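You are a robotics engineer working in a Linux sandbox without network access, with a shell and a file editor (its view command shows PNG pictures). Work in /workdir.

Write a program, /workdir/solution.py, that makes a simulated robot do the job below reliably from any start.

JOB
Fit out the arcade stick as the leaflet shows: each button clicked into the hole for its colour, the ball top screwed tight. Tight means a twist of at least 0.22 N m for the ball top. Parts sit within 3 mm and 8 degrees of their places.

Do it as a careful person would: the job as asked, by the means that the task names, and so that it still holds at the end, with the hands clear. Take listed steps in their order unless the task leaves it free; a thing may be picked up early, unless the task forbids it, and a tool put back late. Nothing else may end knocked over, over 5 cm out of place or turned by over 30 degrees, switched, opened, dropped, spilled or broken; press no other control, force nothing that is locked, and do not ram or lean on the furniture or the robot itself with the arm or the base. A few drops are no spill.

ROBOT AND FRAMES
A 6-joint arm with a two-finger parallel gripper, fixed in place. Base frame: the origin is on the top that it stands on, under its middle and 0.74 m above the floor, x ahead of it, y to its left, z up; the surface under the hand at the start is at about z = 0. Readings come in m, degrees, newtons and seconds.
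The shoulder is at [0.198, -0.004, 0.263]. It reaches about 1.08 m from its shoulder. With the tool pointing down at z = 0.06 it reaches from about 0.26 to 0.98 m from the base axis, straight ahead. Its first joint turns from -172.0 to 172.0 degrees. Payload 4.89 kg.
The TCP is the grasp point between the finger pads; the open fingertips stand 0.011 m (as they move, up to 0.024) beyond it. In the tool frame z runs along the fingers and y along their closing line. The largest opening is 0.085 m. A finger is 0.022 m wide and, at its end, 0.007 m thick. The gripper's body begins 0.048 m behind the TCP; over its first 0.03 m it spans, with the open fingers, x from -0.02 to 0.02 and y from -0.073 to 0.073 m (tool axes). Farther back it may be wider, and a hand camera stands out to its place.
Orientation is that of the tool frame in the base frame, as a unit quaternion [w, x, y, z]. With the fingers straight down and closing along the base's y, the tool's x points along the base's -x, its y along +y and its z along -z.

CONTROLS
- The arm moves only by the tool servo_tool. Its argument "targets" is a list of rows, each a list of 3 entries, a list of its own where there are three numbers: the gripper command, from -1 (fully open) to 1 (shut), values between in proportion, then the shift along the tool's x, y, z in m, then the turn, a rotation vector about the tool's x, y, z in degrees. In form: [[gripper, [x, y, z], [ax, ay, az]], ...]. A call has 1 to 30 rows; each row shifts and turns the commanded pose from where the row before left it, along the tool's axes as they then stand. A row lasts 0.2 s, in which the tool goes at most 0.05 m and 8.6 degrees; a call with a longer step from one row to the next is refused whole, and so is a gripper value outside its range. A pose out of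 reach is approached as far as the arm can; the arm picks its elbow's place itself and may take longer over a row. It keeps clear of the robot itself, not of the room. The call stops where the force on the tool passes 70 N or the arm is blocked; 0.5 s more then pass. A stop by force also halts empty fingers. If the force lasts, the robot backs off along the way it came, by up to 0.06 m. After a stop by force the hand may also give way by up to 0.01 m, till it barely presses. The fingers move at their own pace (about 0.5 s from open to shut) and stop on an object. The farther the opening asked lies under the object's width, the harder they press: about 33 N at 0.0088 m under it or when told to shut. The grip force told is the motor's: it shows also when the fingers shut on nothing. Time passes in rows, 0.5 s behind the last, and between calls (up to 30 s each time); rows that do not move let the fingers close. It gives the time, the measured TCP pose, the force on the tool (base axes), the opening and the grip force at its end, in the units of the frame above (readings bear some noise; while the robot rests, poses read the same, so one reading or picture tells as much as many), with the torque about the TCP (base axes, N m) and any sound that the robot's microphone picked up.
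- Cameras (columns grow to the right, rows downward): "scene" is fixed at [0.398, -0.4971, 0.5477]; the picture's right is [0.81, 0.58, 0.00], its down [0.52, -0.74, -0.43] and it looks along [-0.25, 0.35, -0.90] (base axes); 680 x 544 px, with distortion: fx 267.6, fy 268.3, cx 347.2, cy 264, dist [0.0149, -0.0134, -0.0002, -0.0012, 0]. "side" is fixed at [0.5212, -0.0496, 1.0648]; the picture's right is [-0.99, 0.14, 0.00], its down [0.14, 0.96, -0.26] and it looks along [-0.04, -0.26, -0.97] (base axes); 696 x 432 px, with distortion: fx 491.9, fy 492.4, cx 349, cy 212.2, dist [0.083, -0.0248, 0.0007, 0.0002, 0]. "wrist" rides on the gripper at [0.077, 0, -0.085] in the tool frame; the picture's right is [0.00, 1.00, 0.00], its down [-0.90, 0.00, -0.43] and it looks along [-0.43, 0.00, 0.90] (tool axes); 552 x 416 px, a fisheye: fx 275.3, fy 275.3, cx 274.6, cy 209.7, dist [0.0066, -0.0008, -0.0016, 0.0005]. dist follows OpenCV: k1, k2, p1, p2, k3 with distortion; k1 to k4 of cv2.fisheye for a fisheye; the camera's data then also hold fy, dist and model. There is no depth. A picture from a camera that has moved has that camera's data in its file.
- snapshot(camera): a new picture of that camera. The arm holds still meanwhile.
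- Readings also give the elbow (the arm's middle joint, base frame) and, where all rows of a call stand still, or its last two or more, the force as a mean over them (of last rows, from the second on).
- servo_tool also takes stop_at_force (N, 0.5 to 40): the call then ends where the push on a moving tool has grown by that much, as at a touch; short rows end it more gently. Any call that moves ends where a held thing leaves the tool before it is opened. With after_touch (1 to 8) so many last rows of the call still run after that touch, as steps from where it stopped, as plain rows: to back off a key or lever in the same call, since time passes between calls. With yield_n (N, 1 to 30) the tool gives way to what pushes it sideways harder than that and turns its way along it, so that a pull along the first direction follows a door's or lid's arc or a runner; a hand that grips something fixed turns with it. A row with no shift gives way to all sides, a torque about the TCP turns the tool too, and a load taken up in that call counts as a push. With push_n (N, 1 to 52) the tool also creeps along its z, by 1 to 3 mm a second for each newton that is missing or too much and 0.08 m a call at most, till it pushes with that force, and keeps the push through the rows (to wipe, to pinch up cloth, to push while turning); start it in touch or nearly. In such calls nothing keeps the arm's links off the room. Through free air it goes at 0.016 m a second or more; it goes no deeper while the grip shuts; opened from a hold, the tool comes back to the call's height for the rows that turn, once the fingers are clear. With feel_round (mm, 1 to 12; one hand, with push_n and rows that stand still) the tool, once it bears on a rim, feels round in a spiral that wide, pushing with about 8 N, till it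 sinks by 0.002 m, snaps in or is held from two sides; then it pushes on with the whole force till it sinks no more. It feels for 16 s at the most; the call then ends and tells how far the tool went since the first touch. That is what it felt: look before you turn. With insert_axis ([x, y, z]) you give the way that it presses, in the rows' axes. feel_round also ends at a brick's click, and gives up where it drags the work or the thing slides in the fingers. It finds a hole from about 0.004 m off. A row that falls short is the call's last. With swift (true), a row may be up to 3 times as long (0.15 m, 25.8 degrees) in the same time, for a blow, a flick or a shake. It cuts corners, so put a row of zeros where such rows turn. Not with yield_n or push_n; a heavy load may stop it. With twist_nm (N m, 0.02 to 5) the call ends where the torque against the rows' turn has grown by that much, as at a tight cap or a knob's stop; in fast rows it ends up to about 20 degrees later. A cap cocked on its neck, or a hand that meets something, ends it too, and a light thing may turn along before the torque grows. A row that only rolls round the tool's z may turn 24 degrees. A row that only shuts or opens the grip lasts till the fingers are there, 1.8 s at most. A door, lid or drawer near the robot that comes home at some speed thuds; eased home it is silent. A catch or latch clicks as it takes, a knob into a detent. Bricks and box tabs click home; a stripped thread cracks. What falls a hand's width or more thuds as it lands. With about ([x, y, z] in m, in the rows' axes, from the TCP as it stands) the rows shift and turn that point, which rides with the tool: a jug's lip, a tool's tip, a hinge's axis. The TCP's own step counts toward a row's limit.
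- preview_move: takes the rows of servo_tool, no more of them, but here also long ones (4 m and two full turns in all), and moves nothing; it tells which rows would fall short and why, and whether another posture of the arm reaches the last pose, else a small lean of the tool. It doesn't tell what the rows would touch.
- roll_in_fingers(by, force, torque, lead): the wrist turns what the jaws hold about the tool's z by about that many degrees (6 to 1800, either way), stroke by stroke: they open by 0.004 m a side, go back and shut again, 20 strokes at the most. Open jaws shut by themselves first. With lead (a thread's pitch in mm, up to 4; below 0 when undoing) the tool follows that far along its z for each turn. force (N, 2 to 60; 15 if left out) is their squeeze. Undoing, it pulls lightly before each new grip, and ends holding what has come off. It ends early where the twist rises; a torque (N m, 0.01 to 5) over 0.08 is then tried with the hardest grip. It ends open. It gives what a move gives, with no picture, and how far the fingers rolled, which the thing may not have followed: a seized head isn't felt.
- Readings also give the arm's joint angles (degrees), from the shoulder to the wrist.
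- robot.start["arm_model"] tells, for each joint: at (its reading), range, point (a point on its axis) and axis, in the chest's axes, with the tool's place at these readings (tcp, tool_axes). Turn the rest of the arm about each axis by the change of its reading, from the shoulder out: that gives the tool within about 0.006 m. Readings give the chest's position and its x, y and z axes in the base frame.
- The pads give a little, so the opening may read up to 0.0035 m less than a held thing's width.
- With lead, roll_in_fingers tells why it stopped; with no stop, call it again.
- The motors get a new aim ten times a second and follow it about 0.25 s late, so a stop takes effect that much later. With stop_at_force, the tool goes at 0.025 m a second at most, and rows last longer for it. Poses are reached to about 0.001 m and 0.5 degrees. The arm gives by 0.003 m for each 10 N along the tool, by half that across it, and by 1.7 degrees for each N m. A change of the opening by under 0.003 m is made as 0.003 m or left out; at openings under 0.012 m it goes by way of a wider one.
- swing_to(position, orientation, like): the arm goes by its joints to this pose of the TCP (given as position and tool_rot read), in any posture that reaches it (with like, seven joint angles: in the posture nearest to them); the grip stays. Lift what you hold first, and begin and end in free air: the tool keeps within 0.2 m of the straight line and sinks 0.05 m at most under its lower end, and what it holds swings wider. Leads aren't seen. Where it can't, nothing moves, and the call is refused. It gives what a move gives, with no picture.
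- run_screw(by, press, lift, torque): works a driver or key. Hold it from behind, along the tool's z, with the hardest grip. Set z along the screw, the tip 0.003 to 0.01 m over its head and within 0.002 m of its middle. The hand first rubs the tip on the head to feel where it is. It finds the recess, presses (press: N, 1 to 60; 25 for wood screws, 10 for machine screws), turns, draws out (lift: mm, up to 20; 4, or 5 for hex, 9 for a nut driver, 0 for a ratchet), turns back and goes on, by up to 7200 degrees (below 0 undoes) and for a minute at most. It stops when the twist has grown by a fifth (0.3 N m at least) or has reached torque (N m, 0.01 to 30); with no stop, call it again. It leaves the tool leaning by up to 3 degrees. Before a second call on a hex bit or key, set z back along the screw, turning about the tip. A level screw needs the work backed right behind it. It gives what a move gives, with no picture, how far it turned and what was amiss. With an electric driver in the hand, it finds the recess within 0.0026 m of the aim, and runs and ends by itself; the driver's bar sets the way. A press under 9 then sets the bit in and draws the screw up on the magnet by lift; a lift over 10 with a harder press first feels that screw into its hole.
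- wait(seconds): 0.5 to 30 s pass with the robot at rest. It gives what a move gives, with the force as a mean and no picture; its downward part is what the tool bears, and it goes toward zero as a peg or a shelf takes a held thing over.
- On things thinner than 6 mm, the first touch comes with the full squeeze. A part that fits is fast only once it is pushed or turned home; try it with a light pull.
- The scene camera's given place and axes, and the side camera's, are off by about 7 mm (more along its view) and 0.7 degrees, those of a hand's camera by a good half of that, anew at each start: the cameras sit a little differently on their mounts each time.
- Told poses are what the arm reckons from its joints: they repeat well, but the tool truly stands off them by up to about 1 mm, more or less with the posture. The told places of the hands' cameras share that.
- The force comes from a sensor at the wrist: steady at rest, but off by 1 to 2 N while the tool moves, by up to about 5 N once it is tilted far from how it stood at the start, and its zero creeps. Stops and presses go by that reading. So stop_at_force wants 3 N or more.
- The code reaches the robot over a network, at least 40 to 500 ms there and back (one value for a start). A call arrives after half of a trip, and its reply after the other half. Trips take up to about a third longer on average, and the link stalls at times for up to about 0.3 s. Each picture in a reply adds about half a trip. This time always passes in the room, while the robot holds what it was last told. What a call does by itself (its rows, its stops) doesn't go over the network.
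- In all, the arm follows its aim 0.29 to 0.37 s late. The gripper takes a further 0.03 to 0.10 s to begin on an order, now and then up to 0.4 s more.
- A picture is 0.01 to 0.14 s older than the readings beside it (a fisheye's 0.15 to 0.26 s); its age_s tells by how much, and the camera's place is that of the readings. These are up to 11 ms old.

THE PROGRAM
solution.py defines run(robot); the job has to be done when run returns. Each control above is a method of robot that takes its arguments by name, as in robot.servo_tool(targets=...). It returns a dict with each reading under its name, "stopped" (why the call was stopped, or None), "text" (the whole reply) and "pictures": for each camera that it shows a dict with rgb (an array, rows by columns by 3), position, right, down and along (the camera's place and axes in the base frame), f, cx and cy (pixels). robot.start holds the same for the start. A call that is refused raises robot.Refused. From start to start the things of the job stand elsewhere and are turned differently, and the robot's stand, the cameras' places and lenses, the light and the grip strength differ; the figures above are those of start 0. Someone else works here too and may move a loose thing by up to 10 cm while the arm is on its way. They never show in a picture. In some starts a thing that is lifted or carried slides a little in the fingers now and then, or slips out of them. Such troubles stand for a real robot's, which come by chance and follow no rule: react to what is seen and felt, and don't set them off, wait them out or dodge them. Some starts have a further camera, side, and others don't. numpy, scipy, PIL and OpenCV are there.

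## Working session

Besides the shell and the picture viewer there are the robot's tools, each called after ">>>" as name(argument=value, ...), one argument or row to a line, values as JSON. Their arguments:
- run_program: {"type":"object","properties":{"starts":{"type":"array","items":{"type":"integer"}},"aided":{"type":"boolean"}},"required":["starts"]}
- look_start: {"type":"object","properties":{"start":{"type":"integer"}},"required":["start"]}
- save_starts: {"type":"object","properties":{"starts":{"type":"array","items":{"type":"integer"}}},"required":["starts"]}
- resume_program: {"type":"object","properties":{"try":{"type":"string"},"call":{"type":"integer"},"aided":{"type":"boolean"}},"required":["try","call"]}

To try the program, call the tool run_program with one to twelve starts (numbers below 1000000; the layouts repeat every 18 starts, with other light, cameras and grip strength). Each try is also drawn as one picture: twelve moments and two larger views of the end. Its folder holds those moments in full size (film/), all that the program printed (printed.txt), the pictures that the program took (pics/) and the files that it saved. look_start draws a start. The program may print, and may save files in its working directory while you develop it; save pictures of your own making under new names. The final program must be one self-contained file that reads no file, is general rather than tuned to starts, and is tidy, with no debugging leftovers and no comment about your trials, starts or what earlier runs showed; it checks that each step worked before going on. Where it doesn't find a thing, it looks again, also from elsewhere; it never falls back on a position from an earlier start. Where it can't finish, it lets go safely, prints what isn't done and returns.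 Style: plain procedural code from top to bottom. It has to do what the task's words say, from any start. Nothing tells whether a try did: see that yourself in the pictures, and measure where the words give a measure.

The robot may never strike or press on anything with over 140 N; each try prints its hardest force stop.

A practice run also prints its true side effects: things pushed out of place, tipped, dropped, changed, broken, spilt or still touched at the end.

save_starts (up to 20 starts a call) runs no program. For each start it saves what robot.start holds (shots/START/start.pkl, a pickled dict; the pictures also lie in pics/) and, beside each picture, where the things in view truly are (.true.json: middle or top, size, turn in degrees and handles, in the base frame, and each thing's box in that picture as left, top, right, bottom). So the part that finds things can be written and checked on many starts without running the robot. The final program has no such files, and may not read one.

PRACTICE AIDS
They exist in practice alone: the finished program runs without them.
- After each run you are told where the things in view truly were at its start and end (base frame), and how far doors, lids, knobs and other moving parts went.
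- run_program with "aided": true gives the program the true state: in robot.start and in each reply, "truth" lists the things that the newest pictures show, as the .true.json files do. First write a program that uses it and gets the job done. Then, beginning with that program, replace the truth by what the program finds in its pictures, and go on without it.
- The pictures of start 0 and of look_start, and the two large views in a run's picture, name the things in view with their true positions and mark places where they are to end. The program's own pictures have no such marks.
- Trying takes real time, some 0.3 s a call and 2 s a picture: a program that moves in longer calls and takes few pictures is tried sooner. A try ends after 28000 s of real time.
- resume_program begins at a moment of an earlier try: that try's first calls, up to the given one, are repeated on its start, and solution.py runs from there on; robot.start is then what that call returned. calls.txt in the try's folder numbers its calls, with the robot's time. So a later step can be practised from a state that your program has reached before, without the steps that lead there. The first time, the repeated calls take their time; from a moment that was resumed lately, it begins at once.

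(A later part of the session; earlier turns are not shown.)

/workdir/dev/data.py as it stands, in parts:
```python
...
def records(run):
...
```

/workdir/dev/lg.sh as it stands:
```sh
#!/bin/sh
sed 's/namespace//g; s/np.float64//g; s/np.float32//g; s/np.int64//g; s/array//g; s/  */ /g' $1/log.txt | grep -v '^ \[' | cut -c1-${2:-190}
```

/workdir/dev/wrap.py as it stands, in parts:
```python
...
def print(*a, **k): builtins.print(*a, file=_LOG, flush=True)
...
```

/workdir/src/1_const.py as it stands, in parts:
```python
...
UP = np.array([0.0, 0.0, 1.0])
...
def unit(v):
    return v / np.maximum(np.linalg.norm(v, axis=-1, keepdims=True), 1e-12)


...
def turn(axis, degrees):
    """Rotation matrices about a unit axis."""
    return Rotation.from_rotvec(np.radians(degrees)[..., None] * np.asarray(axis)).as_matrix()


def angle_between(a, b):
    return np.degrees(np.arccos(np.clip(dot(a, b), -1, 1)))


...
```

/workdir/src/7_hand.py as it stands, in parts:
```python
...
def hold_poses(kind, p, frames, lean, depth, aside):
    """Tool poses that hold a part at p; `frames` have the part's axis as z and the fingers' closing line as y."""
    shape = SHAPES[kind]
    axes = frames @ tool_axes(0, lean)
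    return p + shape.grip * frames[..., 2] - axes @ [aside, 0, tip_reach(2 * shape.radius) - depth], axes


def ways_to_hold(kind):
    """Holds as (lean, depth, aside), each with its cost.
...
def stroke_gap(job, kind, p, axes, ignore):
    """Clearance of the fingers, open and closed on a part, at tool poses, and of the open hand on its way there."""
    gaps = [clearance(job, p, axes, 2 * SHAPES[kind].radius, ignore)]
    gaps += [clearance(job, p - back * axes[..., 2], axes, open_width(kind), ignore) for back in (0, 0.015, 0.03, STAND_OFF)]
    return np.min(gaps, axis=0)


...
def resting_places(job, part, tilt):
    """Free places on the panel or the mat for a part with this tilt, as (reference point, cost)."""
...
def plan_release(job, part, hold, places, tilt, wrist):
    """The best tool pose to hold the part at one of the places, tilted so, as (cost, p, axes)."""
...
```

>>> run_program(
  starts=[54,55,56,57,60,61],
  aided=true,
)

```text
start 54: the program ran to its end; ended at 749 s after 412 calls; force stops 0; side effects: none; picture: runs/020_start54/film.png
truly, at the start (base frame, m): shaft sleeve middle [0.784, -0.35, 0.023], turned -80.0 degrees; dust washer middle [0.86, -0.305, 0.02], turned -180.0 degrees; red arcade button middle [0.367, -0.263, 0.023], turned 165.0 degrees; orange arcade button middle [0.188, -0.276, 0.015], turned 91.0 degrees; yellow arcade button middle [0.189, -0.344, 0.015], turned -66.0 degrees; white arcade button middle [0.258, -0.422, 0.023], turned -165.0 degrees; blue arcade button middle [0.362, -0.324, 0.023], turned -87.0 degrees; teal arcade button middle [0.258, -0.174, 0.023], turned -69.0 degrees; green arcade button middle [0.309, -0.397, 0.023], turned 82.0 degrees; white arcade button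 middle [0.347, -0.169, 0.023], turned 85.0 degrees; ball top middle [0.78, -0.179, 0.024], turned -178.0 degrees; leaflet middle [0.58, -0.565, 0.133], turned 180.0 degrees
truly, at the end (base frame, m): shaft sleeve middle [0.666, -0.302, 0.074], turned -86.0 degrees; dust washer middle [0.666, -0.302, 0.061], turned 170.0 degrees; red arcade button middle [0.577, -0.321, 0.054], turned -114.0 degrees; orange arcade button middle [0.54, -0.335, 0.054], turned 127.0 degrees; yellow arcade button middle [0.504, -0.335, 0.054], turned -26.0 degrees; white arcade button middle [0.474, -0.288, 0.054], turned -109.0 degrees; blue arcade button middle [0.584, -0.281, 0.054], turned -91.0 degrees; teal arcade button middle [0.547, -0.295, 0.054], turned 81.0 degrees; green arcade button middle [0.511, -0.295, 0.054], turned 142.0 degrees; white arcade button middle [0.467, -0.328, 0.054], turned 87.0 degrees; ball top middle [0.666, -0.303, 0.105], turned 139.0 degrees; arcade stick case middle [0.581, -0.305, 0.054], turned -180.0 degrees; green project board middle [0.58, -0.305, 0.012], turned -180.0 degrees; leaflet middle [0.58, -0.565, 0.133], turned 180.0 degrees

start 55: the program ran to its end; ended at 830 s after 434 calls; force stops 0; side effects: none; picture: runs/020_start55/film.png
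truly, at the start (base frame, m): shaft sleeve middle [0.36, 0.823, 0.023], turned -50.0 degrees; dust washer middle [0.255, 0.91, 0.02], turned -90.0 degrees; red arcade button middle [0.162, 0.354, 0.023], turned 96.0 degrees; orange arcade button middle [0.392, 0.323, 0.023], turned 153.0 degrees; yellow arcade button middle [0.276, 0.401, 0.023], turned 78.0 degrees; white arcade button middle [0.337, 0.265, 0.015], turned 11.0 degrees; blue arcade button middle [0.355, 0.425, 0.023], turned -90.0 degrees; teal arcade button middle [0.199, 0.238, 0.015], turned -161.0 degrees; green arcade button middle [0.08, 0.347, 0.016], turned -90.0 degrees; white arcade button middle [0.22, 0.309, 0.023], turned 98.0 degrees; ball top middle [0.187, 0.836, 0.024], turned 165.0 degrees
truly, at the end (base frame, m): shaft sleeve middle [0.252, 0.715, 0.074], turned -37.0 degrees; dust washer middle [0.252, 0.715, 0.061], turned -47.0 degrees; red arcade button middle [0.27, 0.627, 0.054], turned 62.0 degrees; orange arcade button middle [0.285, 0.59, 0.054], turned 167.0 degrees; yellow arcade button middle [0.285, 0.554, 0.054], turned 116.0 degrees; white arcade button middle [0.278, 0.517, 0.054], turned 36.0 degrees; blue arcade button middle [0.23, 0.633, 0.054], turned -44.0 degrees; teal arcade button middle [0.245, 0.597, 0.054], turned -50.0 degrees; green arcade button middle [0.245, 0.561, 0.054], turned -39.0 degrees; white arcade button middle [0.238, 0.524, 0.054], turned 161.0 degrees; ball top middle [0.252, 0.716, 0.105], turned 129.0 degrees; arcade stick case middle [0.254, 0.631, 0.054], turned -90.0 degrees; green project board middle [0.255, 0.63, 0.012], turned -90.0 degrees; leaflet middle [0.514, 0.63, 0.133], turned -90.0 degrees

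start 56: the program ran to its end; ended at 2521 s after 1502 calls; force stops 0; side effects: none; picture: runs/020_start56/film.png
truly, at the start (base frame, m): shaft sleeve middle [0.822, -0.38, 0.023], turned 49.0 degrees; dust washer middle [0.91, -0.305, 0.02], turned -180.0 degrees; red arcade button middle [0.235, -0.32, 0.015], turned -127.0 degrees; orange arcade button middle [0.415, -0.2, 0.023], turned -172.0 degrees; yellow arcade button middle [0.337, -0.368, 0.023], turned -76.0 degrees; white arcade button middle [0.319, -0.221, 0.023], turned -177.0 degrees; blue arcade button middle [0.425, -0.405, 0.023], turned 180.0 degrees; teal arcade button middle [0.26, -0.251, 0.015], turned 83.0 degrees; green arcade button middle [0.405, -0.339, 0.023], turned 180.0 degrees; white arcade button middle [0.237, -0.382, 0.015], turned -104.0 degrees; ball top middle [0.94, -0.368, 0.024], turned -21.0 degrees; arcade stick case middle [0.63, -0.305, 0.054], turned 180.0 degrees; green project board middle [0.63, -0.305, 0.012], turned 180.0 degrees; leaflet middle [0.63, -0.565, 0.133], turned 180.0 degrees
truly, at the end (base frame, m): shaft sleeve middle [0.715, -0.303, 0.075], turned 36.0 degrees; dust washer middle [0.714, -0.304, 0.061], turned 179.0 degrees; red arcade button middle [0.626, -0.321, 0.054], turned -131.0 degrees; orange arcade button middle [0.59, -0.335, 0.054], turned 133.0 degrees; yellow arcade button middle [0.553, -0.335, 0.054], turned -123.0 degrees; white arcade button middle [0.524, -0.288, 0.054], turned -98.0 degrees; blue arcade button middle [0.633, -0.281, 0.054], turned -85.0 degrees; teal arcade button middle [0.597, -0.295, 0.054], turned 50.0 degrees; green arcade button middle [0.56, -0.295, 0.054],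 turned -130.0 degrees; white arcade button middle [0.517, -0.328, 0.054], turned -131.0 degrees; ball top middle [0.92, -0.396, 0.024], turned 62.0 degrees; arcade stick case middle [0.63, -0.305, 0.054], turned -180.0 degrees; green project board middle [0.63, -0.305, 0.012], turned -180.0 degrees; leaflet middle [0.63, -0.565, 0.133], turned 180.0 degrees

start 57: the program ran to its end; ended at 915 s after 452 calls; force stops 0; side effects: none; picture: runs/020_start57/film.png
truly, at the start (base frame, m): shaft sleeve middle [0.711, -0.433, 0.023], turned 71.0 degrees; dust washer middle [0.86, -0.305, 0.02], turned 180.0 degrees; red arcade button middle [0.366, -0.281, 0.023], turned -66.0 degrees; orange arcade button middle [0.299, -0.269, 0.023], turned 109.0 degrees; yellow arcade button middle [0.195, -0.265, 0.015], turned 26.0 degrees; white arcade button middle [0.189, -0.331, 0.015], turned -101.0 degrees; blue arcade button middle [0.383, -0.357, 0.023], turned 119.0 degrees; teal arcade button middle [0.295, -0.391, 0.023], turned -33.0 degrees; green arcade button middle [0.289, -0.333, 0.023], turned -162.0 degrees; white arcade button middle [0.308, -0.483, 0.016], turned 175.0 degrees; ball top middle [0.821, -0.177, 0.024], turned -125.0 degrees; arcade stick case middle [0.58, -0.305, 0.054], turned 180.0 degrees; green project board middle [0.58, -0.305, 0.012], turned 180.0 degrees; leaflet middle [0.673, -0.567, 0.133], turned 180.0 degrees
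truly, at the end (base frame, m): shaft sleeve middle [0.666, -0.302, 0.074], turned 67.0 degrees; dust washer middle [0.666, -0.303, 0.061], turned 175.0 degrees; red arcade button middle [0.576, -0.32, 0.054], turned -123.0 degrees; orange arcade button middle [0.54, -0.334, 0.054], turned -159.0 degrees; yellow arcade button middle [0.503, -0.334, 0.054], turned 66.0 degrees; white arcade button middle [0.467, -0.327, 0.054], turned -70.0 degrees; blue arcade button middle [0.583, -0.28, 0.054], turned 134.0 degrees; teal arcade button middle [0.547, -0.294, 0.054], turned -3.0 degrees; green arcade button middle [0.51, -0.294, 0.054], turned -94.0 degrees; white arcade button middle [0.474, -0.287, 0.054], turned 178.0 degrees; ball top middle [0.665, -0.302, 0.105], turned -155.0 degrees; arcade stick case middle [0.58, -0.304, 0.054], turned 180.0 degrees; green project board middle [0.58, -0.305, 0.012], turned 180.0 degrees; leaflet middle [0.673, -0.567, 0.133], turned 180.0 degrees

start 60: the program crashed; ended at 691 s after 424 calls; force stops 0; side effects: none; picture: runs/020_start60/film.png
truly, at the start (base frame, m): shaft sleeve middle [0.843, -0.374, 0.023], turned -31.0 degrees; dust washer middle [0.91, -0.255, 0.02], turned 180.0 degrees; red arcade button middle [0.405, -0.157, 0.023], turned 180.0 degrees; orange arcade button middle [0.253, -0.315, 0.015], turned 6.0 degrees; yellow arcade button middle [0.417, -0.071, 0.016], turned 24.0 degrees; white arcade button middle [0.343, -0.077, 0.016], turned 11.0 degrees; blue arcade button middle [0.425, -0.355, 0.023], turned 180.0 degrees; teal arcade button middle [0.418, -0.23, 0.023], turned 56.0 degrees; green arcade button middle [0.405, -0.289, 0.023], turned 180.0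 degrees; white arcade button middle [0.309, -0.238, 0.023], turned -14.0 degrees; ball top middle [0.868, -0.059, 0.017], turned -21.0 degrees; leaflet middle [0.63, -0.515, 0.133], turned 180.0 degrees
truly, at the end (base frame, m): shaft sleeve middle [0.716, -0.253, 0.075], turned -21.0 degrees; dust washer middle [0.716, -0.253, 0.061], turned 169.0 degrees; red arcade button middle [0.626, -0.271, 0.054], turned -124.0 degrees; orange arcade button middle [0.59, -0.285, 0.054], turned 11.0 degrees; yellow arcade button middle [0.553, -0.285, 0.054], turned 109.0 degrees; white arcade button middle [0.524, -0.238, 0.054], turned 73.0 degrees; blue arcade button middle [0.633, -0.231, 0.054], turned -169.0 degrees; teal arcade button middle [0.597, -0.245, 0.054], turned 88.0 degrees; green arcade button middle [0.56, -0.245, 0.054], turned 180.0 degrees; white arcade button middle [0.517, -0.278, 0.054], turned 4.0 degrees; ball top middle [0.868, -0.059, 0.017], turned -21.0 degrees; arcade stick case middle [0.63, -0.255, 0.054], turned 180.0 degrees; green project board middle [0.63, -0.255, 0.012], turned -180.0 degrees; teal t-shirt middle [1.223, -0.258, 0.044], its own corners (two of the hem, then the upper outer ends) [[1.317, -0.25, 0.004], [1.213, -0.277, 0.002], [1.304, -0.129, 0.012], [1.292, -0.317, 0.001]], the middle of its top edge [1.113, -0.226, 0.004], 12% lying open
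Traceback (most recent call last):
  File "solution.py", line 1402, in run
    try: _run(_Spy(robot))
         ~~~~^^^^^^^^^^^^^
  File "solution.py", line 1355, in run
    if not do_step(job, kind, colour, from_kit(job.kit, seat)):
           ~~~~~~~^^^^^^^^^^^^^^^^^^^^^^^^^^^^^^^^^^^^^^^^^^^^
  File "solution.py", line 1312, in do_step
    bring(job, kind, colour, seat)
    ~~~~~^^^^^^^^^^^^^^^^^^^^^^^^^
  File "solution.py", line 1233, in bring
    plan = plan_move(job, part, seat)
  File "solution.py", line 1040, in plan_move
    print("plan", part.kind, part.colour, round(best.cost), np.isfinite(best.cost) and (best.hold, best.direct, "tilt", angle_between(best.axes[:, 2], -UP).round(), to_kit(job.kit, best.end_p), angle_between(best.end_axes[:, 2], -UP).round()))  # DEV
                                          ~~~~~^^^^^^^^^^^
OverflowError: cannot convert float infinity to integer

start 61: the program ran to its end; ended at 851 s after 436 calls; force stops 0; side effects: none; picture: runs/020_start61/film.png
truly, at the start (base frame, m): shaft sleeve middle [0.787, -0.389, 0.023], turned 32.0 degrees; dust washer middle [0.86, -0.255, 0.02], turned -180.0 degrees; red arcade button middle [0.39, -0.152, 0.023], turned 167.0 degrees; orange arcade button middle [0.381, -0.228, 0.023], turned -174.0 degrees; yellow arcade button middle [0.399, -0.094, 0.019], turned 172.0 degrees; white arcade button middle [0.278, -0.363, 0.023], turned 87.0 degrees; blue arcade button middle [0.383, -0.292, 0.023], turned -13.0 degrees; teal arcade button middle [0.293, -0.179, 0.023], turned 68.0 degrees; green arcade button middle [0.329, -0.285, 0.023], turned -82.0 degrees; white arcade button middle [0.187, -0.296, 0.015], turned -118.0 degrees; ball top middle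 [0.769, -0.171, 0.024], turned -65.0 degrees; arcade stick case middle [0.58, -0.255, 0.054], turned -180.0 degrees; green project board middle [0.58, -0.255, 0.012], turned -180.0 degrees
truly, at the end (base frame, m): shaft sleeve middle [0.666, -0.252, 0.074], turned 40.0 degrees; dust washer middle [0.666, -0.252, 0.061], turned 175.0 degrees; red arcade button middle [0.576, -0.271, 0.054], turned 176.0 degrees; orange arcade button middle [0.54, -0.285, 0.054], turned -160.0 degrees; yellow arcade button middle [0.503, -0.285, 0.054], turned 80.0 degrees; white arcade button middle [0.474, -0.238, 0.054], turned 117.0 degrees; blue arcade button middle [0.583, -0.231, 0.054], turned 58.0 degrees; teal arcade button middle [0.547, -0.245, 0.054], turned 94.0 degrees; green arcade button middle [0.51, -0.245, 0.054], turned -82.0 degrees; white arcade button middle [0.467, -0.278, 0.054], turned -78.0 degrees; ball top middle [0.665, -0.253, 0.105], turned -98.0 degrees; arcade stick case middle [0.58, -0.255, 0.054], turned -180.0 degrees; green project board middle [0.58, -0.255, 0.012], turned 180.0 degrees; leaflet middle [0.58, -0.515, 0.133], turned 180.0 degrees
```

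```bash
cd /workdir; dev/lg.sh runs/020_start56 | sed -n '/== ball/,$p' | head -70; echo ------; dev/lg.sh runs/020_start60 | sed -n '/== sleeve/,$p'
```

```text
== ball red 678.5
ball 0.0007474969467912828 [ 0. 0. -1.] 0.0
ball 0.0006921818852582296 [ 0. 0. -1.] 0.0
measure red 3 ('ball', ([ 0.9399, -0.368 , 0.0238]), ([ 0., -0., 1.]), ([0.95, 1.05, 0.57, 0.56]))
plan ball red 88 (((-10), 0.009, 0), False, 'tilt', (10.0), ([-0.2879, 0.0888, 0.037 ]), (10.0))
before grasp [-0.5285 0.479 -0.0426] 1.03
in hand ball [-0.6213 0.1834 0.7053] 0.0 0.65
in hand ball [-1.1014 0.3615 1.6125] 0.0 0.74
ball 0.0005083762951485337 [ 0. 0. -1.] 0.0
ball 0.00022199948170665597 [ 0. 0. -1.] 0.0
measure red 3 ('ball', ([ 0.9193, -0.395 , 0.0233]), ([0., 0., 1.]), ([0.9 , 1.03, 0.57, 0.53]))
plan ball red 90 (((-10), 0.009, 0), False, 'tilt', (10.0), ([-0.2879, 0.0888, 0.037 ]), (10.0))
before grasp [ 0.1575 0.0461 -0.0455] 1.07
in hand ball [-0.6174 0.4501 0.4121] 0.0 0.67
in hand ball [-0.4227 0.4319 0.6938] 0.0 0.67
ball 0.00015275044324455055 [ 0. 0. -1.] 0.0
ball 0.00032371573796335755 [ 0. 0. -1.] 0.0
measure red 3 ('ball', ([ 0.9196, -0.3957, 0.0234]), ([ 0., -0., 1.]), ([0.86, 1.03, 0.6 , 0.58]))
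plan ball red 89 (((-10), 0.009, 0), False, 'tilt', (10.0), ([-0.2879, 0.0888, 0.037 ]), (10.0))
before grasp [ 0.1841 -0.0146 -0.0555] 1.03
in hand ball [-0.5982 0.1139 0.7533] 0.0 0.74
in hand ball [-0.6065 0.1506 1.0962] 0.0 0.68
ball 0.0003790183048087512 [ 0. 0. -1.] 0.0
ball 0.0003399438690378769 [ 0. 0. -1.] 0.0
measure red 3 ('ball', ([ 0.9203, -0.3951, 0.0235]), ([ 0., -0., 1.]), ([0.83, 1.02, 0.56, 0.52]))
plan ball red 89 (((-10), 0.009, 0), False, 'tilt', (10.0), ([-0.2879, 0.0888, 0.037 ]), (10.0))
before grasp [ 0.4777 0.1081 -0.0473] 1.08
in hand ball [-0.3233 0.2913 0.2425] 0.0 0.79
in hand ball [-0.2397 0.2063 0.8159] 0.0 0.68
ball 5.524289534839834e-05 [ 0. 0. -1.] 0.0
ball 0.0003529557177378139 [ 0. 0. -1.] 0.0
measure red 3 ('ball', ([ 0.92 , -0.3952, 0.0235]), ([ 0., -0., 1.]), ([0.87, 1.05, 0.61, 0.56]))
plan ball red 89 (((-10), 0.009, 0), False, 'tilt', (10.0), ([-0.2879, 0.0888, 0.037 ]), (10.0))
before grasp [ 0.1624 -0.154 -0.047 ] 1.04
in hand ball [-0.0583 0.4055 0.2411] 0.0 0.73
in hand ball [-0.1527 0.4396 0.8176] 0.0 0.69
The red ball: the part could not be stood up.
SETBACK None

== ball red 892.1
seat ball red [ 0.1603 -0.2819 5.5384] 0.14 0.0
seat ball red [-0.0014 0.0629 1.0412] 0.16 0.0
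seat ball red [0.3705 0.2373 6.9843] 0.15 0.0
ball 0.0002141675778365732 [ 0. 0. -1.] 0.0
ball 0.0002622000554958568 [ 0. 0. -1.] 0.0
measure red 3 ('ball', ([ 0.9202, -0.3961, 0.0234]), ([ 0., -0., 1.]), ([0.94, 1.08, 0.6 , 0.57]))
plan ball red 90 (((-10), 0.009, 0), False, 'tilt', (10.0), ([-0.2879, 0.0888, 0.037 ]), (10.0))
before grasp [ 0.0756 0.0747 -0.0476] 1.06
in hand ball [-0.4125 0.1879 0.3634] 0.0 0.71
in hand ball [-0.5229 0.2467 0.955 ] 0.0 0.69
ball 0.00044282907948816654 [ 0. 0. -1.] 0.0
ball 0.0005254116447609685 [ 0. 0. -1.] 0.0
measure red 3 ('ball', ([ 0.9196, -0.3954, 0.0236]), ([ 0., -0., 1.]), ([0.91, 1.05, 0.61, 0.59]))
plan ball red 89 (((-10), 0.009, 0), False, 'tilt', (10.0), ([-0.2879, 0.0888, 0.037 ]), (10.0))
before grasp [ 0.3764 -0.1148 -0.0588] 1.04
in hand ball [-0.2946 0.2532 0.6585] 0.0 0.78
in hand ball [-0.4116 0.2893 1.2843] 0.0 0.66
ball 9.171285941233544e-05 [ 0. 0. -1.] 0.0
ball 0.00035428967726627326 [ 0. 0. -1.] 0.0
measure red 3 ('ball', ([ 0.9199, -0.3954, 0.0235]), ([ 0., -0., 1.]), ([0.9 , 1.05, 0.61, 0.57]))
plan ball red 89 (((-10), 0.009, 0), False, 'tilt', (10.0), ([-0.2879, 0.0888, 0.037 ]), (10.0))
before grasp [ 0.1017 -0.1323 -0.0502] 1.05
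in hand ball [-0.2338 0.3137 0.5593] 0.0 0.71
in hand ball [-0.2711 0.3452 1.1866] 0.0 0.7
ball 0.0006340793507594502 [ 0. 0. -1.] 0.0
ball 0.0006081256247939554 [ 0. 0. -1.] 0.0
measure red 3 ('ball', ([ 0.9197, -0.3952, 0.0237]), ([ 0., -0., 1.]), ([0.88, 1.05, 0.62, 0.57]))
plan ball red 89 (((-10), 0.009, 0), False, 'tilt', (10.0), ([-0.2879, 0.0888, 0.037 ]), (10.0))
before grasp [-0.0415 0.1038 -0.0593] 1.05
in hand ball [-0.6635 0.2327 0.2698] 0.0 0.71
------
== sleeve brass 592.2
measure brass 2 ('sleeve', ([ 0.8424, -0.3743, 0.0228]), ([-0., 0., 1.]), ([0.86, 0.91, 0.45, 0.37]))
plan sleeve brass 0 ((0, 0.006, 0), True, 'tilt', (0.0), ([-0.085 , -0.0022, 0.1008]), (0.0))
before grasp [-0.2003 -0.3528 -0.008 ] 0.98
in hand sleeve [ 7.1926 -0.0138 -9.116 ] 7.5 0.67
in hand sleeve [ 0.8853 -0.0836 -0.931 ] 0.6 0.62
line up [ 0.9044 -0.3402 0.6297]
line up [-0.1309 -0.152 -0.4906]
in hand sleeve [ 0.9033 -0.0479 -0.9377] 0.4 0.65
lowered [-0.2078 0.167 -0.1812] False [0.5, 0.4, 0.5]
seat sleeve brass [ 0.0972 -0.2849 0.8565] 0.77 0.45

== washer white 635.5
measure white 2 ('washer', ([ 0.9094, -0.2559, 0.0212]), ([-0., 0., 1.]), ([0.93, 1.02, 0.49, 0.46]))
plan washer white 13 ((0, 0.004, 0), True, 'tilt', (0.0), ([-0.085 , -0.0022, 0.0877]), (0.0))
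before grasp [0.1314 0.5545 0.0287] 1.05
in hand washer [-0.8281 0.0795 0.6442] 1.7 0.74
in hand washer [-0.6258 0.0462 0.8088] 1.9 0.59
line up [ 0.5302 0.017 -0.9741]
line up [-0.3679 0.3325 -0.0354]
line up [-0.1698 0.117 0.1259]
in hand washer [-0.7883 0.3179 1.1965] 3.3 0.57
lowered [-0.072 0.4998 -1.0365] False [0.3, 0.3, 0.6]
seat washer white [0.7043 0.5285 1.3628] 0.63 0.53

== ball red 676.8
ball 0.0018994286182633107 [ 0.0617 -0.5682 0.8206] 0.8369711728229345
ball 0.0019535893587668347 [ 0.0617 -0.5682 0.8206] 0.829607381778218
measure red 3 ('ball', ([ 0.8678, -0.0596, 0.0168]), ([-0.0617, 0.5682, -0.8206]), ([0.84, 0.91, 0.51, 0.51]))
Traceback (most recent call last):
 File "solution.py", line 1402, in run
 try: _run(_Spy(robot))
 ~~~~^^^^^^^^^^^^^
 File "solution.py", line 1355, in run
 if not do_step(job, kind, colour, from_kit(job.kit, seat)):
 ~~~~~~~^^^^^^^^^^^^^^^^^^^^^^^^^^^^^^^^^^^^^^^^^^^^
 File "solution.py", line 1312, in do_step
 bring(job, kind, colour, seat)
 ~~~~~^^^^^^^^^^^^^^^^^^^^^^^^^
 File "solution.py", line 1233, in bring
 plan = plan_move(job, part, seat)
 File "solution.py", line 1040, in plan_move
 print("plan", part.kind, part.colour, round(best.cost), np.isfinite(best.cost) and (best.hold, best.direct, "tilt", angle_between(best.axes[:, 2], -UP).round(), to_kit(job.kit, best.end_p),
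 ~~~~~^^^^^^^^^^^
OverflowError: cannot convert float infinity to integer
```

```bash
cd /workdir && dev/lg.sh runs/020_start54 170
```

```text
listed [('red', ([ 0.78 , -0.178, 0.026]), 0.99), ('white', ([ 0.86 , -0.305, 0.026]), 0.98), ('white', ([ 0.348, -0.165, 0.026]), 0.97), ('yellow', ([ 0.188, -0.345, 0.0
(origin=([ 0.5802, -0.3051, -0.0001]), heading=(180.00047175879592)) (eye=([ 0.0768, -0. , -0.0845]), gaze=([-0.43 , 0.0004, 0.9028]), offset=([-0.0012, -0.0004, -0.0002]

== button white 37.7
measure white 2 ('button', ([ 0.347 , -0.1689, 0.0319]), ([ 0., -0., 1.]), ([0.83, 0.92, 0.61, 0.55]))
plan button white 0 ((0, 0.005, 0), True, 'tilt', (0.0), ([0.1137, 0.0228, 0.0933]), (0.0))
before grasp [0.1159 0.037 0.0005] 0.88
in hand button [ 0.1067 -0.1386 -0.4816] 0.4 0.64
in hand button [ 0.142 -0.1613 -0.2705] 0.3 0.64
line up [0.3801 0.4631 0.0504]
line up [-0.442 0.1532 0.1483]
line up [-0.3455 -0.6736 -0.0425]
in hand button [-0.175 -0.0028 -0.3519] 0.1 0.69
lowered [ 0.2388 -0.1923 0.5467] False [0.2, 0.8, 0.4]
seat head white [ 0.2267 -0.5277 1.3977] 0.87 0.89
touch [ 0.3737 -0.3708 0.6269]
press 20 [ 0.5737 -0.6708 -0.4731] snap

== button yellow 90.1
measure yellow 2 ('button', ([ 0.1893, -0.344 , 0.0243]), ([ 0., -0., 1.]), ([0.96, 1.01, 0.69, 0.57]))
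plan button yellow 0 ((0, 0.005, 0), True, 'tilt', (0.0), ([0.0772, 0.0297, 0.0933]), (0.0))
before grasp [-0.3966 0.3736 0.0105] 0.95
in hand button [ 0.2452 -0.1234 0.2304] 0.4 0.76
in hand button [-0.0629 0.1761 0.2864] 0.6 0.91
line up [-1.0149 0.0037 -0.6017]
line up [-0.1283 0.4324 0.8017]
line up [-0.1536 0.0574 -0.5014]
in hand button [-0.1027 -0.1569 0.2823] 0.7 0.82
lowered [ 0.0337 -0.1649 0.132 ] False [-0.2, 0.1, 0.6]
seat head yellow [ 0.4916 -0.2024 2.2017] 1.13 0.96
touch [-0.0264 -0.4711 0.7269]
press 20 [-0.0264 -0.6711 -0.2731] snap

== button orange 140.8
measure orange 2 ('button', ([ 0.1881, -0.2761, 0.0239]), ([ 0., -0., 1.]), ([0.81, 0.86, 0.59, 0.5 ]))
plan button orange 2 ((0, 0.005, 0), True, 'tilt', (0.0), ([0.0407, 0.0297, 0.0933]), (0.0))
before grasp [-0.2347 -0.0504 0.0132] 0.85
in hand button [ 0.1674 0.1123 -0.3215] 0.6 0.7
in hand button [-0.167 -0.0979 0.3851] 0.6 0.79
line up [-0.1402 0.1974 0.2304]
in hand button [0.0777 0.0549 0.0798] 0.8 0.76
lowered [-0.1557 0.0084 0.1526] False [-0.1, -0.1, 0.5]
seat head orange [ 0.4803 -0.2988 1.6804] 1.1 0.99
touch [0.0736 0.0286 0.6269]
press 20 [-0.1264 -0.1714 -0.4731] snap

== button red 190.3
measure red 2 ('button', ([ 0.3668, -0.2629, 0.0318]), ([-0., -0., 1.]), ([0.83, 0.92, 0.65, 0.6 ]))
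plan button red 2 ((0, 0.005, 0), True, 'tilt', (0.0), ([0.0042, 0.0158, 0.0933]), (0.0))
before grasp [ 0.4223 0.0597 -0.0288] 0.84
in hand button [-1.0568 0.1675 0.8269] 1.8 0.64
in hand button [ 0.5129 -0.0225 -0.4416] 2.3 0.76
line up [-0.2439 -0.3603 0.0607]
line up [0.0722 0.1457 0.1212]
in hand button [ 0.5216 -0.0605 -0.4052] 2.4 0.64
lowered [-0.0194 0.1007 -0.3958] False [0.0, -0.5, 0.1]
seat head red [-1.0182 -0.0466 3.7257] 0.61 0.66
touch [ 0.1737 -0.1717 0.6269]
press 20 [ 0.3737 -0.5717 -0.5731] snap

== button white 240.6
measure white 2 ('button', ([ 0.2579, -0.4221, 0.0316]), ([ 0., -0., 1.]), ([0.77, 0.84, 0.53, 0.44]))
plan button white 6 ((0, 0.005, 0), True, 'tilt', (0.0), ([ 0.1067, -0.0173, 0.0933]), (0.0))
before grasp [ 0.4508 0.0374 -0.0002] 0.8
in hand button [-2.4188 0.3421 1.2317] 5.3 0.6
in hand button [-2.0902 0.0512 -0.0347] 9.3 0.48
line up [-0.1078 0.7406 -0.0605]
line up [ 0.1922 -0.2594 0.0395]
in hand button [-2.3239 -0.0037 0.834 ] 8.4 0.47
lowered [-0.0426 -0.098 -0.0287] False [0.0, 0.4, 0.3]
seat head white [0.5437 0.4158 0.9019] 0.59 0.82
touch [ 0.474 -0.6709 0.8269]
press 20 [ 0.574 -0.3709 -0.4731] snap

== button green 292.1
measure green 2 ('button', ([ 0.3086, -0.3969, 0.0324]), ([-0., -0., 1.]), ([0.54, 0.61, 0.51, 0.5 ]))
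plan button green 27 (((10), 0.005, 0), True, 'tilt', (10.0), ([ 0.0675, -0.0118, 0.093 ]), (10.0))
before grasp [ 0.3028 0.0572 -0.0302] 0.65
in hand button [0.2998 0.1293 0.5431] 1.4 0.55
in hand button [ 0.5879 0.1905 -0.0459] 1.1 0.84
line up [-0.0424 0.2931 -0.5053]
in hand button [0.2962 0.2083 0.1283] 0.8 0.84
lowered [-0.0777 -0.2958 0.3937] False [1.3, -0.3, 0.2]
seat head green [ 0.3086 -0.0099 0.9075] 0.9 0.99
touch [ 0.8739 -0.6712 0.6269]
press 20 [ 0.8739 -0.2712 -0.3731] snap

== button teal 336.9
measure teal 2 ('button', ([ 0.258 , -0.174 , 0.0318]), ([0., 0., 1.]), ([0.74, 0.79, 0.77, 0.65]))
plan button teal 48 (((-10), 0.005, 0), True, 'tilt', (10.0), ([ 0.0365, -0.0118, 0.093 ]), (10.0))
before grasp [-0.221 -0.107 0.0316] 0.95
in hand button [ 0.9997 0.0257 -1.1145] 1.0 0.78
in hand button [ 1.0657 0.1351 -1.0638] 0.8 0.74
line up [ 0.4275 0.455 -0.0656]
line up [-0.7284 -0.0387 -0.2011]
line up [ 0.2884 0.231 -0.1223]
in hand button [ 0.4955 0.1919 -0.4681] 0.9 0.7
lowered [ 0.7354 -0.037 0.4768] False [0.1, 0.0, -0.1]
seat head teal [-0.6869 0.5098 2.9305] 0.73 0.77
touch [0.2739 0.2285 0.7269]
press 20 [ 0.2739 0.0285 -0.2731] snap

== button blue 393.4
measure blue 2 ('button', ([ 0.3624, -0.3242, 0.0315]), ([0., 0., 1.]), ([0.69, 0.76, 0.53, 0.46]))
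plan button blue 6 ((0, 0.005, 0), True, 'tilt', (0.0), ([-0.0028, -0.0243, 0.0933]), (0.0))
before grasp [-0.2459 0.1581 -0.0224] 0.75
in hand button [-0.8851 0.1265 2.2514] 8.9 0.65
in hand button [ 0.7357 0.3172 -1.5557] 1.9 0.79
line up [-0.8767 0.1368 -0.4058]
line up [ 0.6394 -0.3257 -0.4395]
line up [-0.4192 -0.5217 -0.2056]
in hand button [ 0.5582 0.1824 -1.3288] 2.0 0.75
lowered [-0.0895 0.0132 0.4771] False [0.0, -0.2, 0.1]
seat head blue [ 1.0221 0.0992 -0.2989] 0.63 1.0
touch [0.274 0.1282 0.7269]
press 20 [ 0.474 -0.2718 -0.5731] snap

== sleeve brass 441.7
measure brass 2 ('sleeve', ([ 0.784 , -0.35 , 0.0228]), ([0., 0., 1.]), ([0.95, 1.01, 0.46, 0.42]))
plan sleeve brass 1 ((0, 0.006, 0), True, 'tilt', (0.0), ([-0.085 , -0.0022, 0.1008]), (0.0))
before grasp [ 0.0295 -0.0609 0.0038] 1.08
in hand sleeve [ 4.6737 -0.324 -7.2287] 5.0 0.75
in hand sleeve [ 0.5033 -0.1887 -1.153 ] 0.2 0.86
line up [0.6746 0.0109 0.4873]
line up [0.6746 0.0109 0.4873]
line up [ 0.0831 -0.1177 -0.299 ]
in hand sleeve [ 0.9103 -0.1283 -1.5078] 0.4 0.87
lowered [0.1934 0.0857 0.2963] False [0.1, 0.2, 0.3]
seat sleeve brass [ 0.2376 -0.0525 0.3736] 1.05 0.83

== washer white 483.9
measure white 2 ('washer', ([ 0.8599, -0.3049, 0.021 ]), ([-0., -0., 1.]), ([0.94, 0.99, 0.44, 0.44]))
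plan washer white 12 ((0, 0.004, 0), True, 'tilt', (0.0), ([-0.085 , -0.0022, 0.0877]), (0.0))
before grasp [ 0.0514 0.0429 -0.0006] 0.97
in hand washer [-0.3092 0.2696 -0.3609] 1.0 0.68
in hand washer [-1.0284 -0.037 0.4981] 0.9 0.52
line up [ 0.2108 -0.4354 0.1482]
line up [-0.0087 -0.3439 -0.0088]
in hand washer [-0.8668 0.1735 0.2287] 0.7 0.55
lowered [-0.257 -0.2186 -0.1922] False [0.1, 0.2, 0.5]
seat washer white [0.1041 0.8393 1.0447] 0.46 0.62

== ball red 523.0
ball 0.0002956293390969141 [ 0. 0. -1.] 0.0
ball 0.0007983748410852597 [ 0. 0. -1.] 0.0
measure red 3 ('ball', ([ 0.7798, -0.1788, 0.0239]), ([ 0., -0., 1.]), ([0.92, 1.01, 0.62, 0.55]))
plan ball red 5 ((0, 0.009, 0), True, 'tilt', (0.0), ([-0.085 , -0.0022, 0.125 ]), (0.0))
before grasp [ 0.0215 -0.1092 -0.0078] 1.09
in hand ball [-0.0478 0.1894 0.1236] 0.0 0.8
in hand ball [-0. -0.0043 -0.1278] 0.0 0.75
line up [ 0.0625 -0.4136 -0.4783]
line up [ 0.2858 -0.5356 0.4646]
line up [-0.3055 0.6441 0.2728]
in hand ball [-0.0112 0.0666 -0.1094] 0.0 0.8
lowered [ 0.2902 -0.0859 -0.1842] True [-0.2, -0.1, 0.6]
rolled [ 0.6653 -0.303 0.123 ] 720.0 None
rolled [ 0.6648 -0.3032 0.1212] 720.0 None
rolled [ 0.6655 -0.3028 0.1192] 720.0 None
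rolled [ 0.6658 -0.3026 0.1194] 9.0 the twist at the wrist rose to the torque asked for
rolled [ 0.6652 -0.3028 0.1193] 0.0 the twist at the wrist rose to the torque asked for
seat ball red [ 0.0469 0.1135 -0.4628] 1.03 1.0
All parts are fitted and the ball top is tight.
real time 885 cpu 21
```

```bash
cd /workdir && cat dev/data.py dev/resume.py; dev/py dev/resume.py runs/020_start60 | tail -8; ls runs/020_start60 runs/020_start60/film
```

```text
import sys,glob,pickle,json,cv2,numpy as np,os
sys.path.insert(0,'/workdir/dev')
from types import SimpleNamespace
np.set_printoptions(precision=4, suppress=True, linewidth=200)
def src():
    g={}
    for f in sorted(glob.glob('/workdir/src/*.py')):
        exec(compile(open(f).read(),f,'exec'),g)
    return g
G=src()
def records(run):
    if isinstance(run,int): run=glob.glob(f'/workdir/runs/{run:03d}_*')[0]
    f=open(run+'/views.pkl','rb');R=[]
    while True:
        try: R.append(pickle.load(f))
        except EOFError: break
    files=sorted(glob.glob(run+'/pics/*_wrist.png'),key=lambda s:int(os.path.basename(s).split('_')[0]))
    files=[x for x in files if int(os.path.basename(x).split('_')[0])>0]
    for r in R:
        r['file']=files[r['view']['index']] if r['view']['index']<len(files) else None; r['run']=run
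    return R
def view(r):
    v=SimpleNamespace(**r['view'])
    v.rgb=np.ascontiguousarray(cv2.imread(r['file'])[:,:,::-1]).astype(np.float32)/255
    v.light=v.rgb**2.2;v.maps={}
    v.free=G['unhidden'](v)
    return v
def bgr(x): return np.ascontiguousarray((np.clip(x,0,1)*255).astype(np.uint8)[:,:,::-1])
def runs010():
    C=pickle.load(open('/workdir/dev/cal010.pkl','rb'))
    for run,(k,m) in C.items():
        R=records(run);m=SimpleNamespace(shift=m[:3],spin=m[3:6],offset=m[6:],eye=R[0]['eye'],gaze=R[0]['gaze'])
        for r in R:
            r['kit']=k;r['mount']=m;v=SimpleNamespace(**r['view']);v.focal=v.told_focal;G['place_camera'](v,m);r['view']=vars(v)
        yield run,R

def kc(name):
    n=name.split()[0]
    return {'dust':('washer','white'),'ball':('ball','red'),'shaft':('sleeve','brass')}.get(n,('button',n))
def draw(v,part,size=90,k=3,centre=None):
    u=G['project'](v,part.p if centre is None else centre);c=cv2.resize(cv2.getRectSubPix(bgr(v.rgb),(size,size),(float(u[0]),float(u[1]))),None,fx=k,fy=k,interpolation=cv2.INTER_CUBIC)
    for q in G['outline'](v,part.kind,part.p,part.axis)[1]:
        w=(q-u+size/2)*k-0.5;cv2.circle(c,(int(round(w[0]*8)),int(round(w[1]*8))),5,(255,0,255),-1,cv2.LINE_AA,3)
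    return c
"""usage: resume.py RUN_DIR [RECORD_INDEX SNIPPET.py]; lists records or builds solution.py that starts with the job state of that record"""
from data import *
import base64
run=sys.argv[1];R=records(run)
if len(sys.argv)==2:
    for i,r in enumerate(R): print(i,'call',r['call'],r['t'],r['tag'],r['held'] and r['held'].kind+r['held'].colour,sum(p.fitted for p in r['parts']))
    sys.exit()
r=R[int(sys.argv[2])]
st={k:r[k] for k in ('kit','mount','leaflet','parts','held','aim_p','aim_axes')}
code=''.join(open(f).read() for f in sorted(glob.glob('/workdir/src/*.py')))
code+=f'''
import pickle,base64
def resumed(robot):
    job=SimpleNamespace(robot=robot,heard="",ball_in_doubt=False,doubts=[],listed_at=0,**pickle.loads(base64.b64decode({base64.b64encode(pickle.dumps(st))!r})))
    note_reading(job,robot.start)
    job.grip=1-2*job.reading["opening"]/FULL_OPENING
    if job.held is not None:
        job.held=min(job.parts,key=lambda q:np.linalg.norm(q.p-job.held.p))
        job.grip=1-2*(2*SHAPES[job.held.kind].radius-0.010)/FULL_OPENING
    return job
'''+open(sys.argv[3]).read()+open('/workdir/dev/wrap.py').read()
open('/workdir/solution.py','w').write(code)
print('resume at call',r['call']-1,'of',run)
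101 call 406 661.9 run/do_step/bring/lower_onto washerwhite 9
102 call 408 663.9 do_step/bring/lower_onto/line_up washerwhite 9
103 call 410 665.9 do_step/bring/lower_onto/line_up washerwhite 9
104 call 412 668.0 do_step/bring/lower_onto/line_up washerwhite 9
105 call 418 676.8 run/run/do_step/is_seated None 9
106 call 420 679.8 bring/find_part/measure/go_and_look None 10
107 call 422 684.1 bring/find_part/measure/go_and_look None 10
108 call 424 691.0 bring/find_part/measure/go_and_look None 10
runs/020_start60:
calls.txt
film
film.png
log.txt
moves.txt
pics
printed.txt
solution.py
views.pkl

runs/020_start60/film:
00_0s.png
01_26s.png
02_63s.png
03_88s.png
04_117s.png
05_166s.png
06_212s.png
07_294s.png
08_367s.png
09_471s.png
10_646s.png
11_691s.png
```

View /workdir/runs/020_start60/film.png

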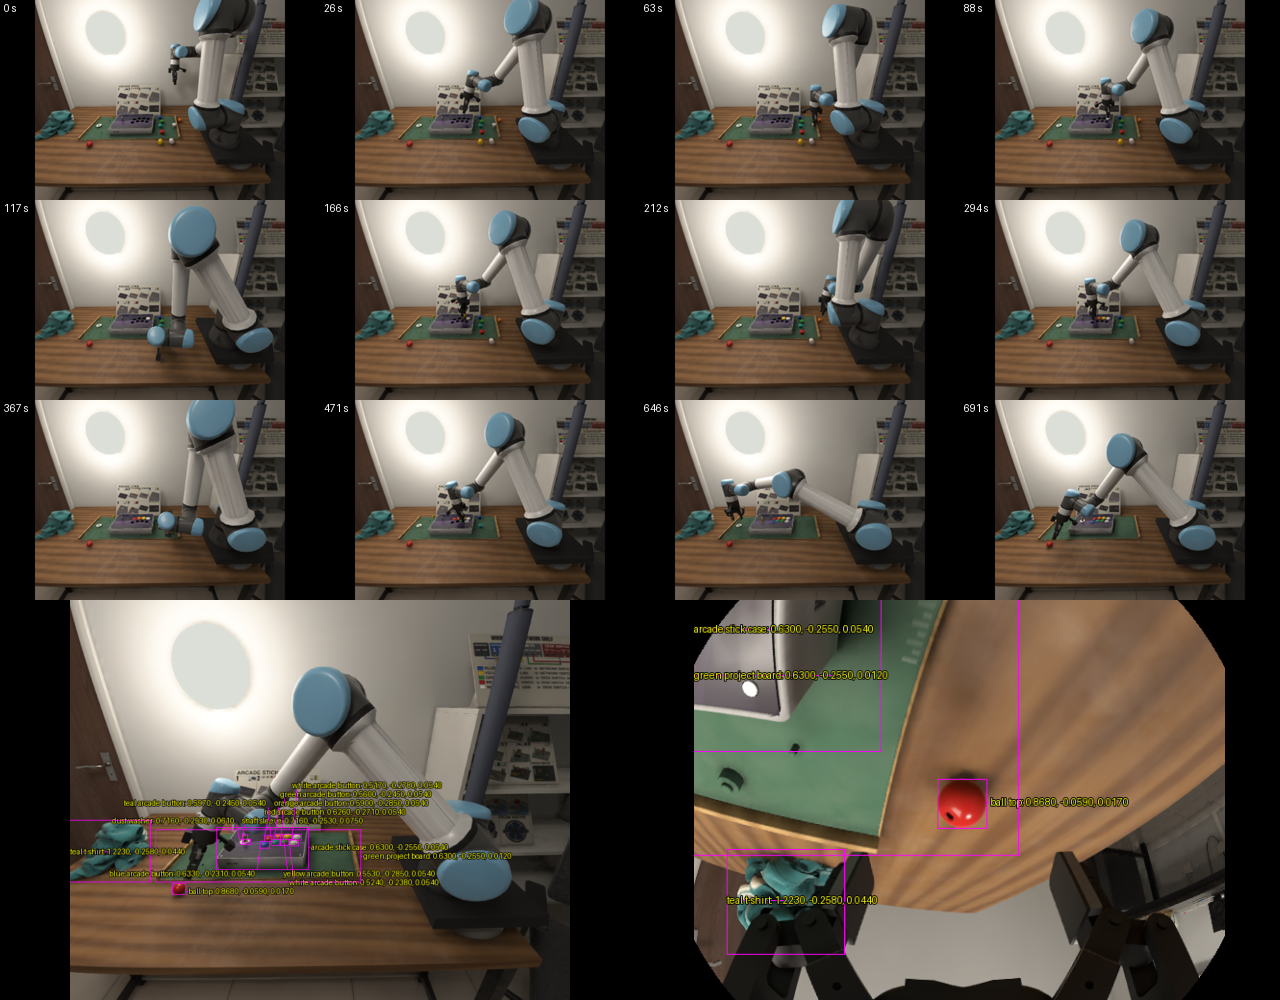

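```bash
cd /workdir && cat > dev/t_ball.py <<'E'
from data import *
globals().update(G)
R=records('/workdir/runs/020_start60');r=R[-1]
job=SimpleNamespace(**{k:r[k] for k in ('kit','mount','leaflet','parts','held')});job.p,job.axes=r['aim_p'],r['aim_axes']
part=[p for p in job.parts if not p.fitted][0]
part.kind='ball';part.p=np.array([0.8678,-0.0596,0.0168]);part.axis=unit(np.array([-0.0617,0.5682,-0.8206]));part.measured=True
print([(p.kind,p.fitted) for p in job.parts])
level=unit(np.cross(UP,part.axis+1e-6))
frames=np.column_stack([np.cross(level,part.axis),level,part.axis])@turn(UP,np.arange(0,360,10))
for hold,extra in ways_to_hold('ball'):
    p,axes=hold_poses('ball',part.p,frames,*hold)
    t=angle_between(axes[...,2],-UP);ok=t<68
    if ok.any():
        g=stroke_gap(job,'ball',p[ok],axes[ok],(part,))
        print(hold,ok.sum(),g.max().round(4),t[ok][g.argmax()].round(),[round(plan_release(job,part,hold,resting_places(job,part,tl),tl,0)[0],1) for tl in (0,45,60,75,90)])
E
cd dev && ./py t_ball.py
```

```text
[('ball', False), ('button', True), ('button', True), ('button', True), ('button', True), ('button', True), ('button', True), ('button', True), ('button', True), ('sleeve', True), ('washer', True)]
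(np.int64(78), 0.009, 0) 3 -0.0377 67.0 [inf, inf, inf, inf, inf]
(np.int64(-78), 0.009, 0) 3 0.0041 67.0 [inf, inf, inf, inf, inf]
(np.int64(90), 0.009, 0) 9 -0.007 55.0 [inf, inf, inf, inf, inf]
(np.int64(-90), 0.009, 0) 9 0.0038 55.0 [inf, inf, inf, inf, inf]
(np.int64(105), 0.009, 0) 15 0.004 40.0 [inf, inf, inf, inf, inf]
(np.int64(-105), 0.009, 0) 15 0.004 40.0 [inf, inf, inf, inf, inf]
(np.int64(120), 0.009, 0) 19 0.005 25.0 [inf, inf, inf, inf, inf]
(np.int64(-120), 0.009, 0) 19 0.005 25.0 [inf, inf, inf, inf, inf]
(np.int64(135), 0.009, 0) 25 0.0067 10.0 [inf, inf, inf, inf, inf]
(np.int64(-135), 0.009, 0) 25 0.0067 10.0 [inf, inf, inf, inf, inf]
(np.int64(78), 0.005, 0) 3 -0.0361 67.0 [inf, inf, inf, inf, inf]
(np.int64(-78), 0.005, 0) 3 0.0057 67.0 [inf, inf, inf, inf, inf]
(np.int64(90), 0.005, 0) 9 -0.0047 55.0 [inf, inf, inf, inf, inf]
(np.int64(-90), 0.005, 0) 9 0.006 55.0 [inf, inf, inf, inf, inf]
(np.int64(105), 0.005, 0) 15 0.007 40.0 [inf, inf, inf, inf, inf]
(np.int64(-105), 0.005, 0) 15 0.007 40.0 [inf, inf, inf, inf, inf]
(np.int64(120), 0.005, 0) 19 0.0086 25.0 [inf, inf, inf, inf, inf]
(np.int64(-120), 0.005, 0) 19 0.0086 25.0 [inf, inf, inf, inf, inf]
(np.int64(135), 0.005, 0) 25 0.0106 10.0 [inf, inf, inf, inf, inf]
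(np.int64(-135), 0.005, 0) 25 0.0106 10.0 [inf, inf, inf, inf, inf]
(np.int64(78), 0.003, np.float64(-0.006)) 3 -0.0409 67.0 [inf, inf, inf, inf, inf]
(np.int64(-78), 0.003, np.float64(0.006)) 3 0.0009 67.0 [inf, inf, inf, inf, inf]
(np.int64(90), 0.003, np.float64(-0.006)) 9 -0.0085 55.0 [inf, inf, inf, inf, inf]
(np.int64(-90), 0.003, np.float64(0.006)) 9 0.0023 55.0 [inf, inf, inf, inf, inf]
(np.int64(105), 0.003, np.float64(-0.006)) 15 0.0047 40.0 [inf, inf, inf, inf, inf]
(np.int64(-105), 0.003, np.float64(0.006)) 15 0.0047 40.0 [inf, inf, inf, inf, inf]
(np.int64(120), 0.003, np.float64(-0.006)) 19 0.0079 25.0 [inf, inf, inf, inf, inf]
(np.int64(-120), 0.003, np.float64(0.006)) 19 0.0079 25.0 [inf, inf, inf, inf, inf]
(np.int64(135), 0.003, np.float64(-0.006)) 25 0.0115 10.0 [inf, inf, inf, inf, inf]
(np.int64(-135), 0.003, np.float64(0.006)) 25 0.0115 10.0 [inf, inf, inf, inf, inf]
```

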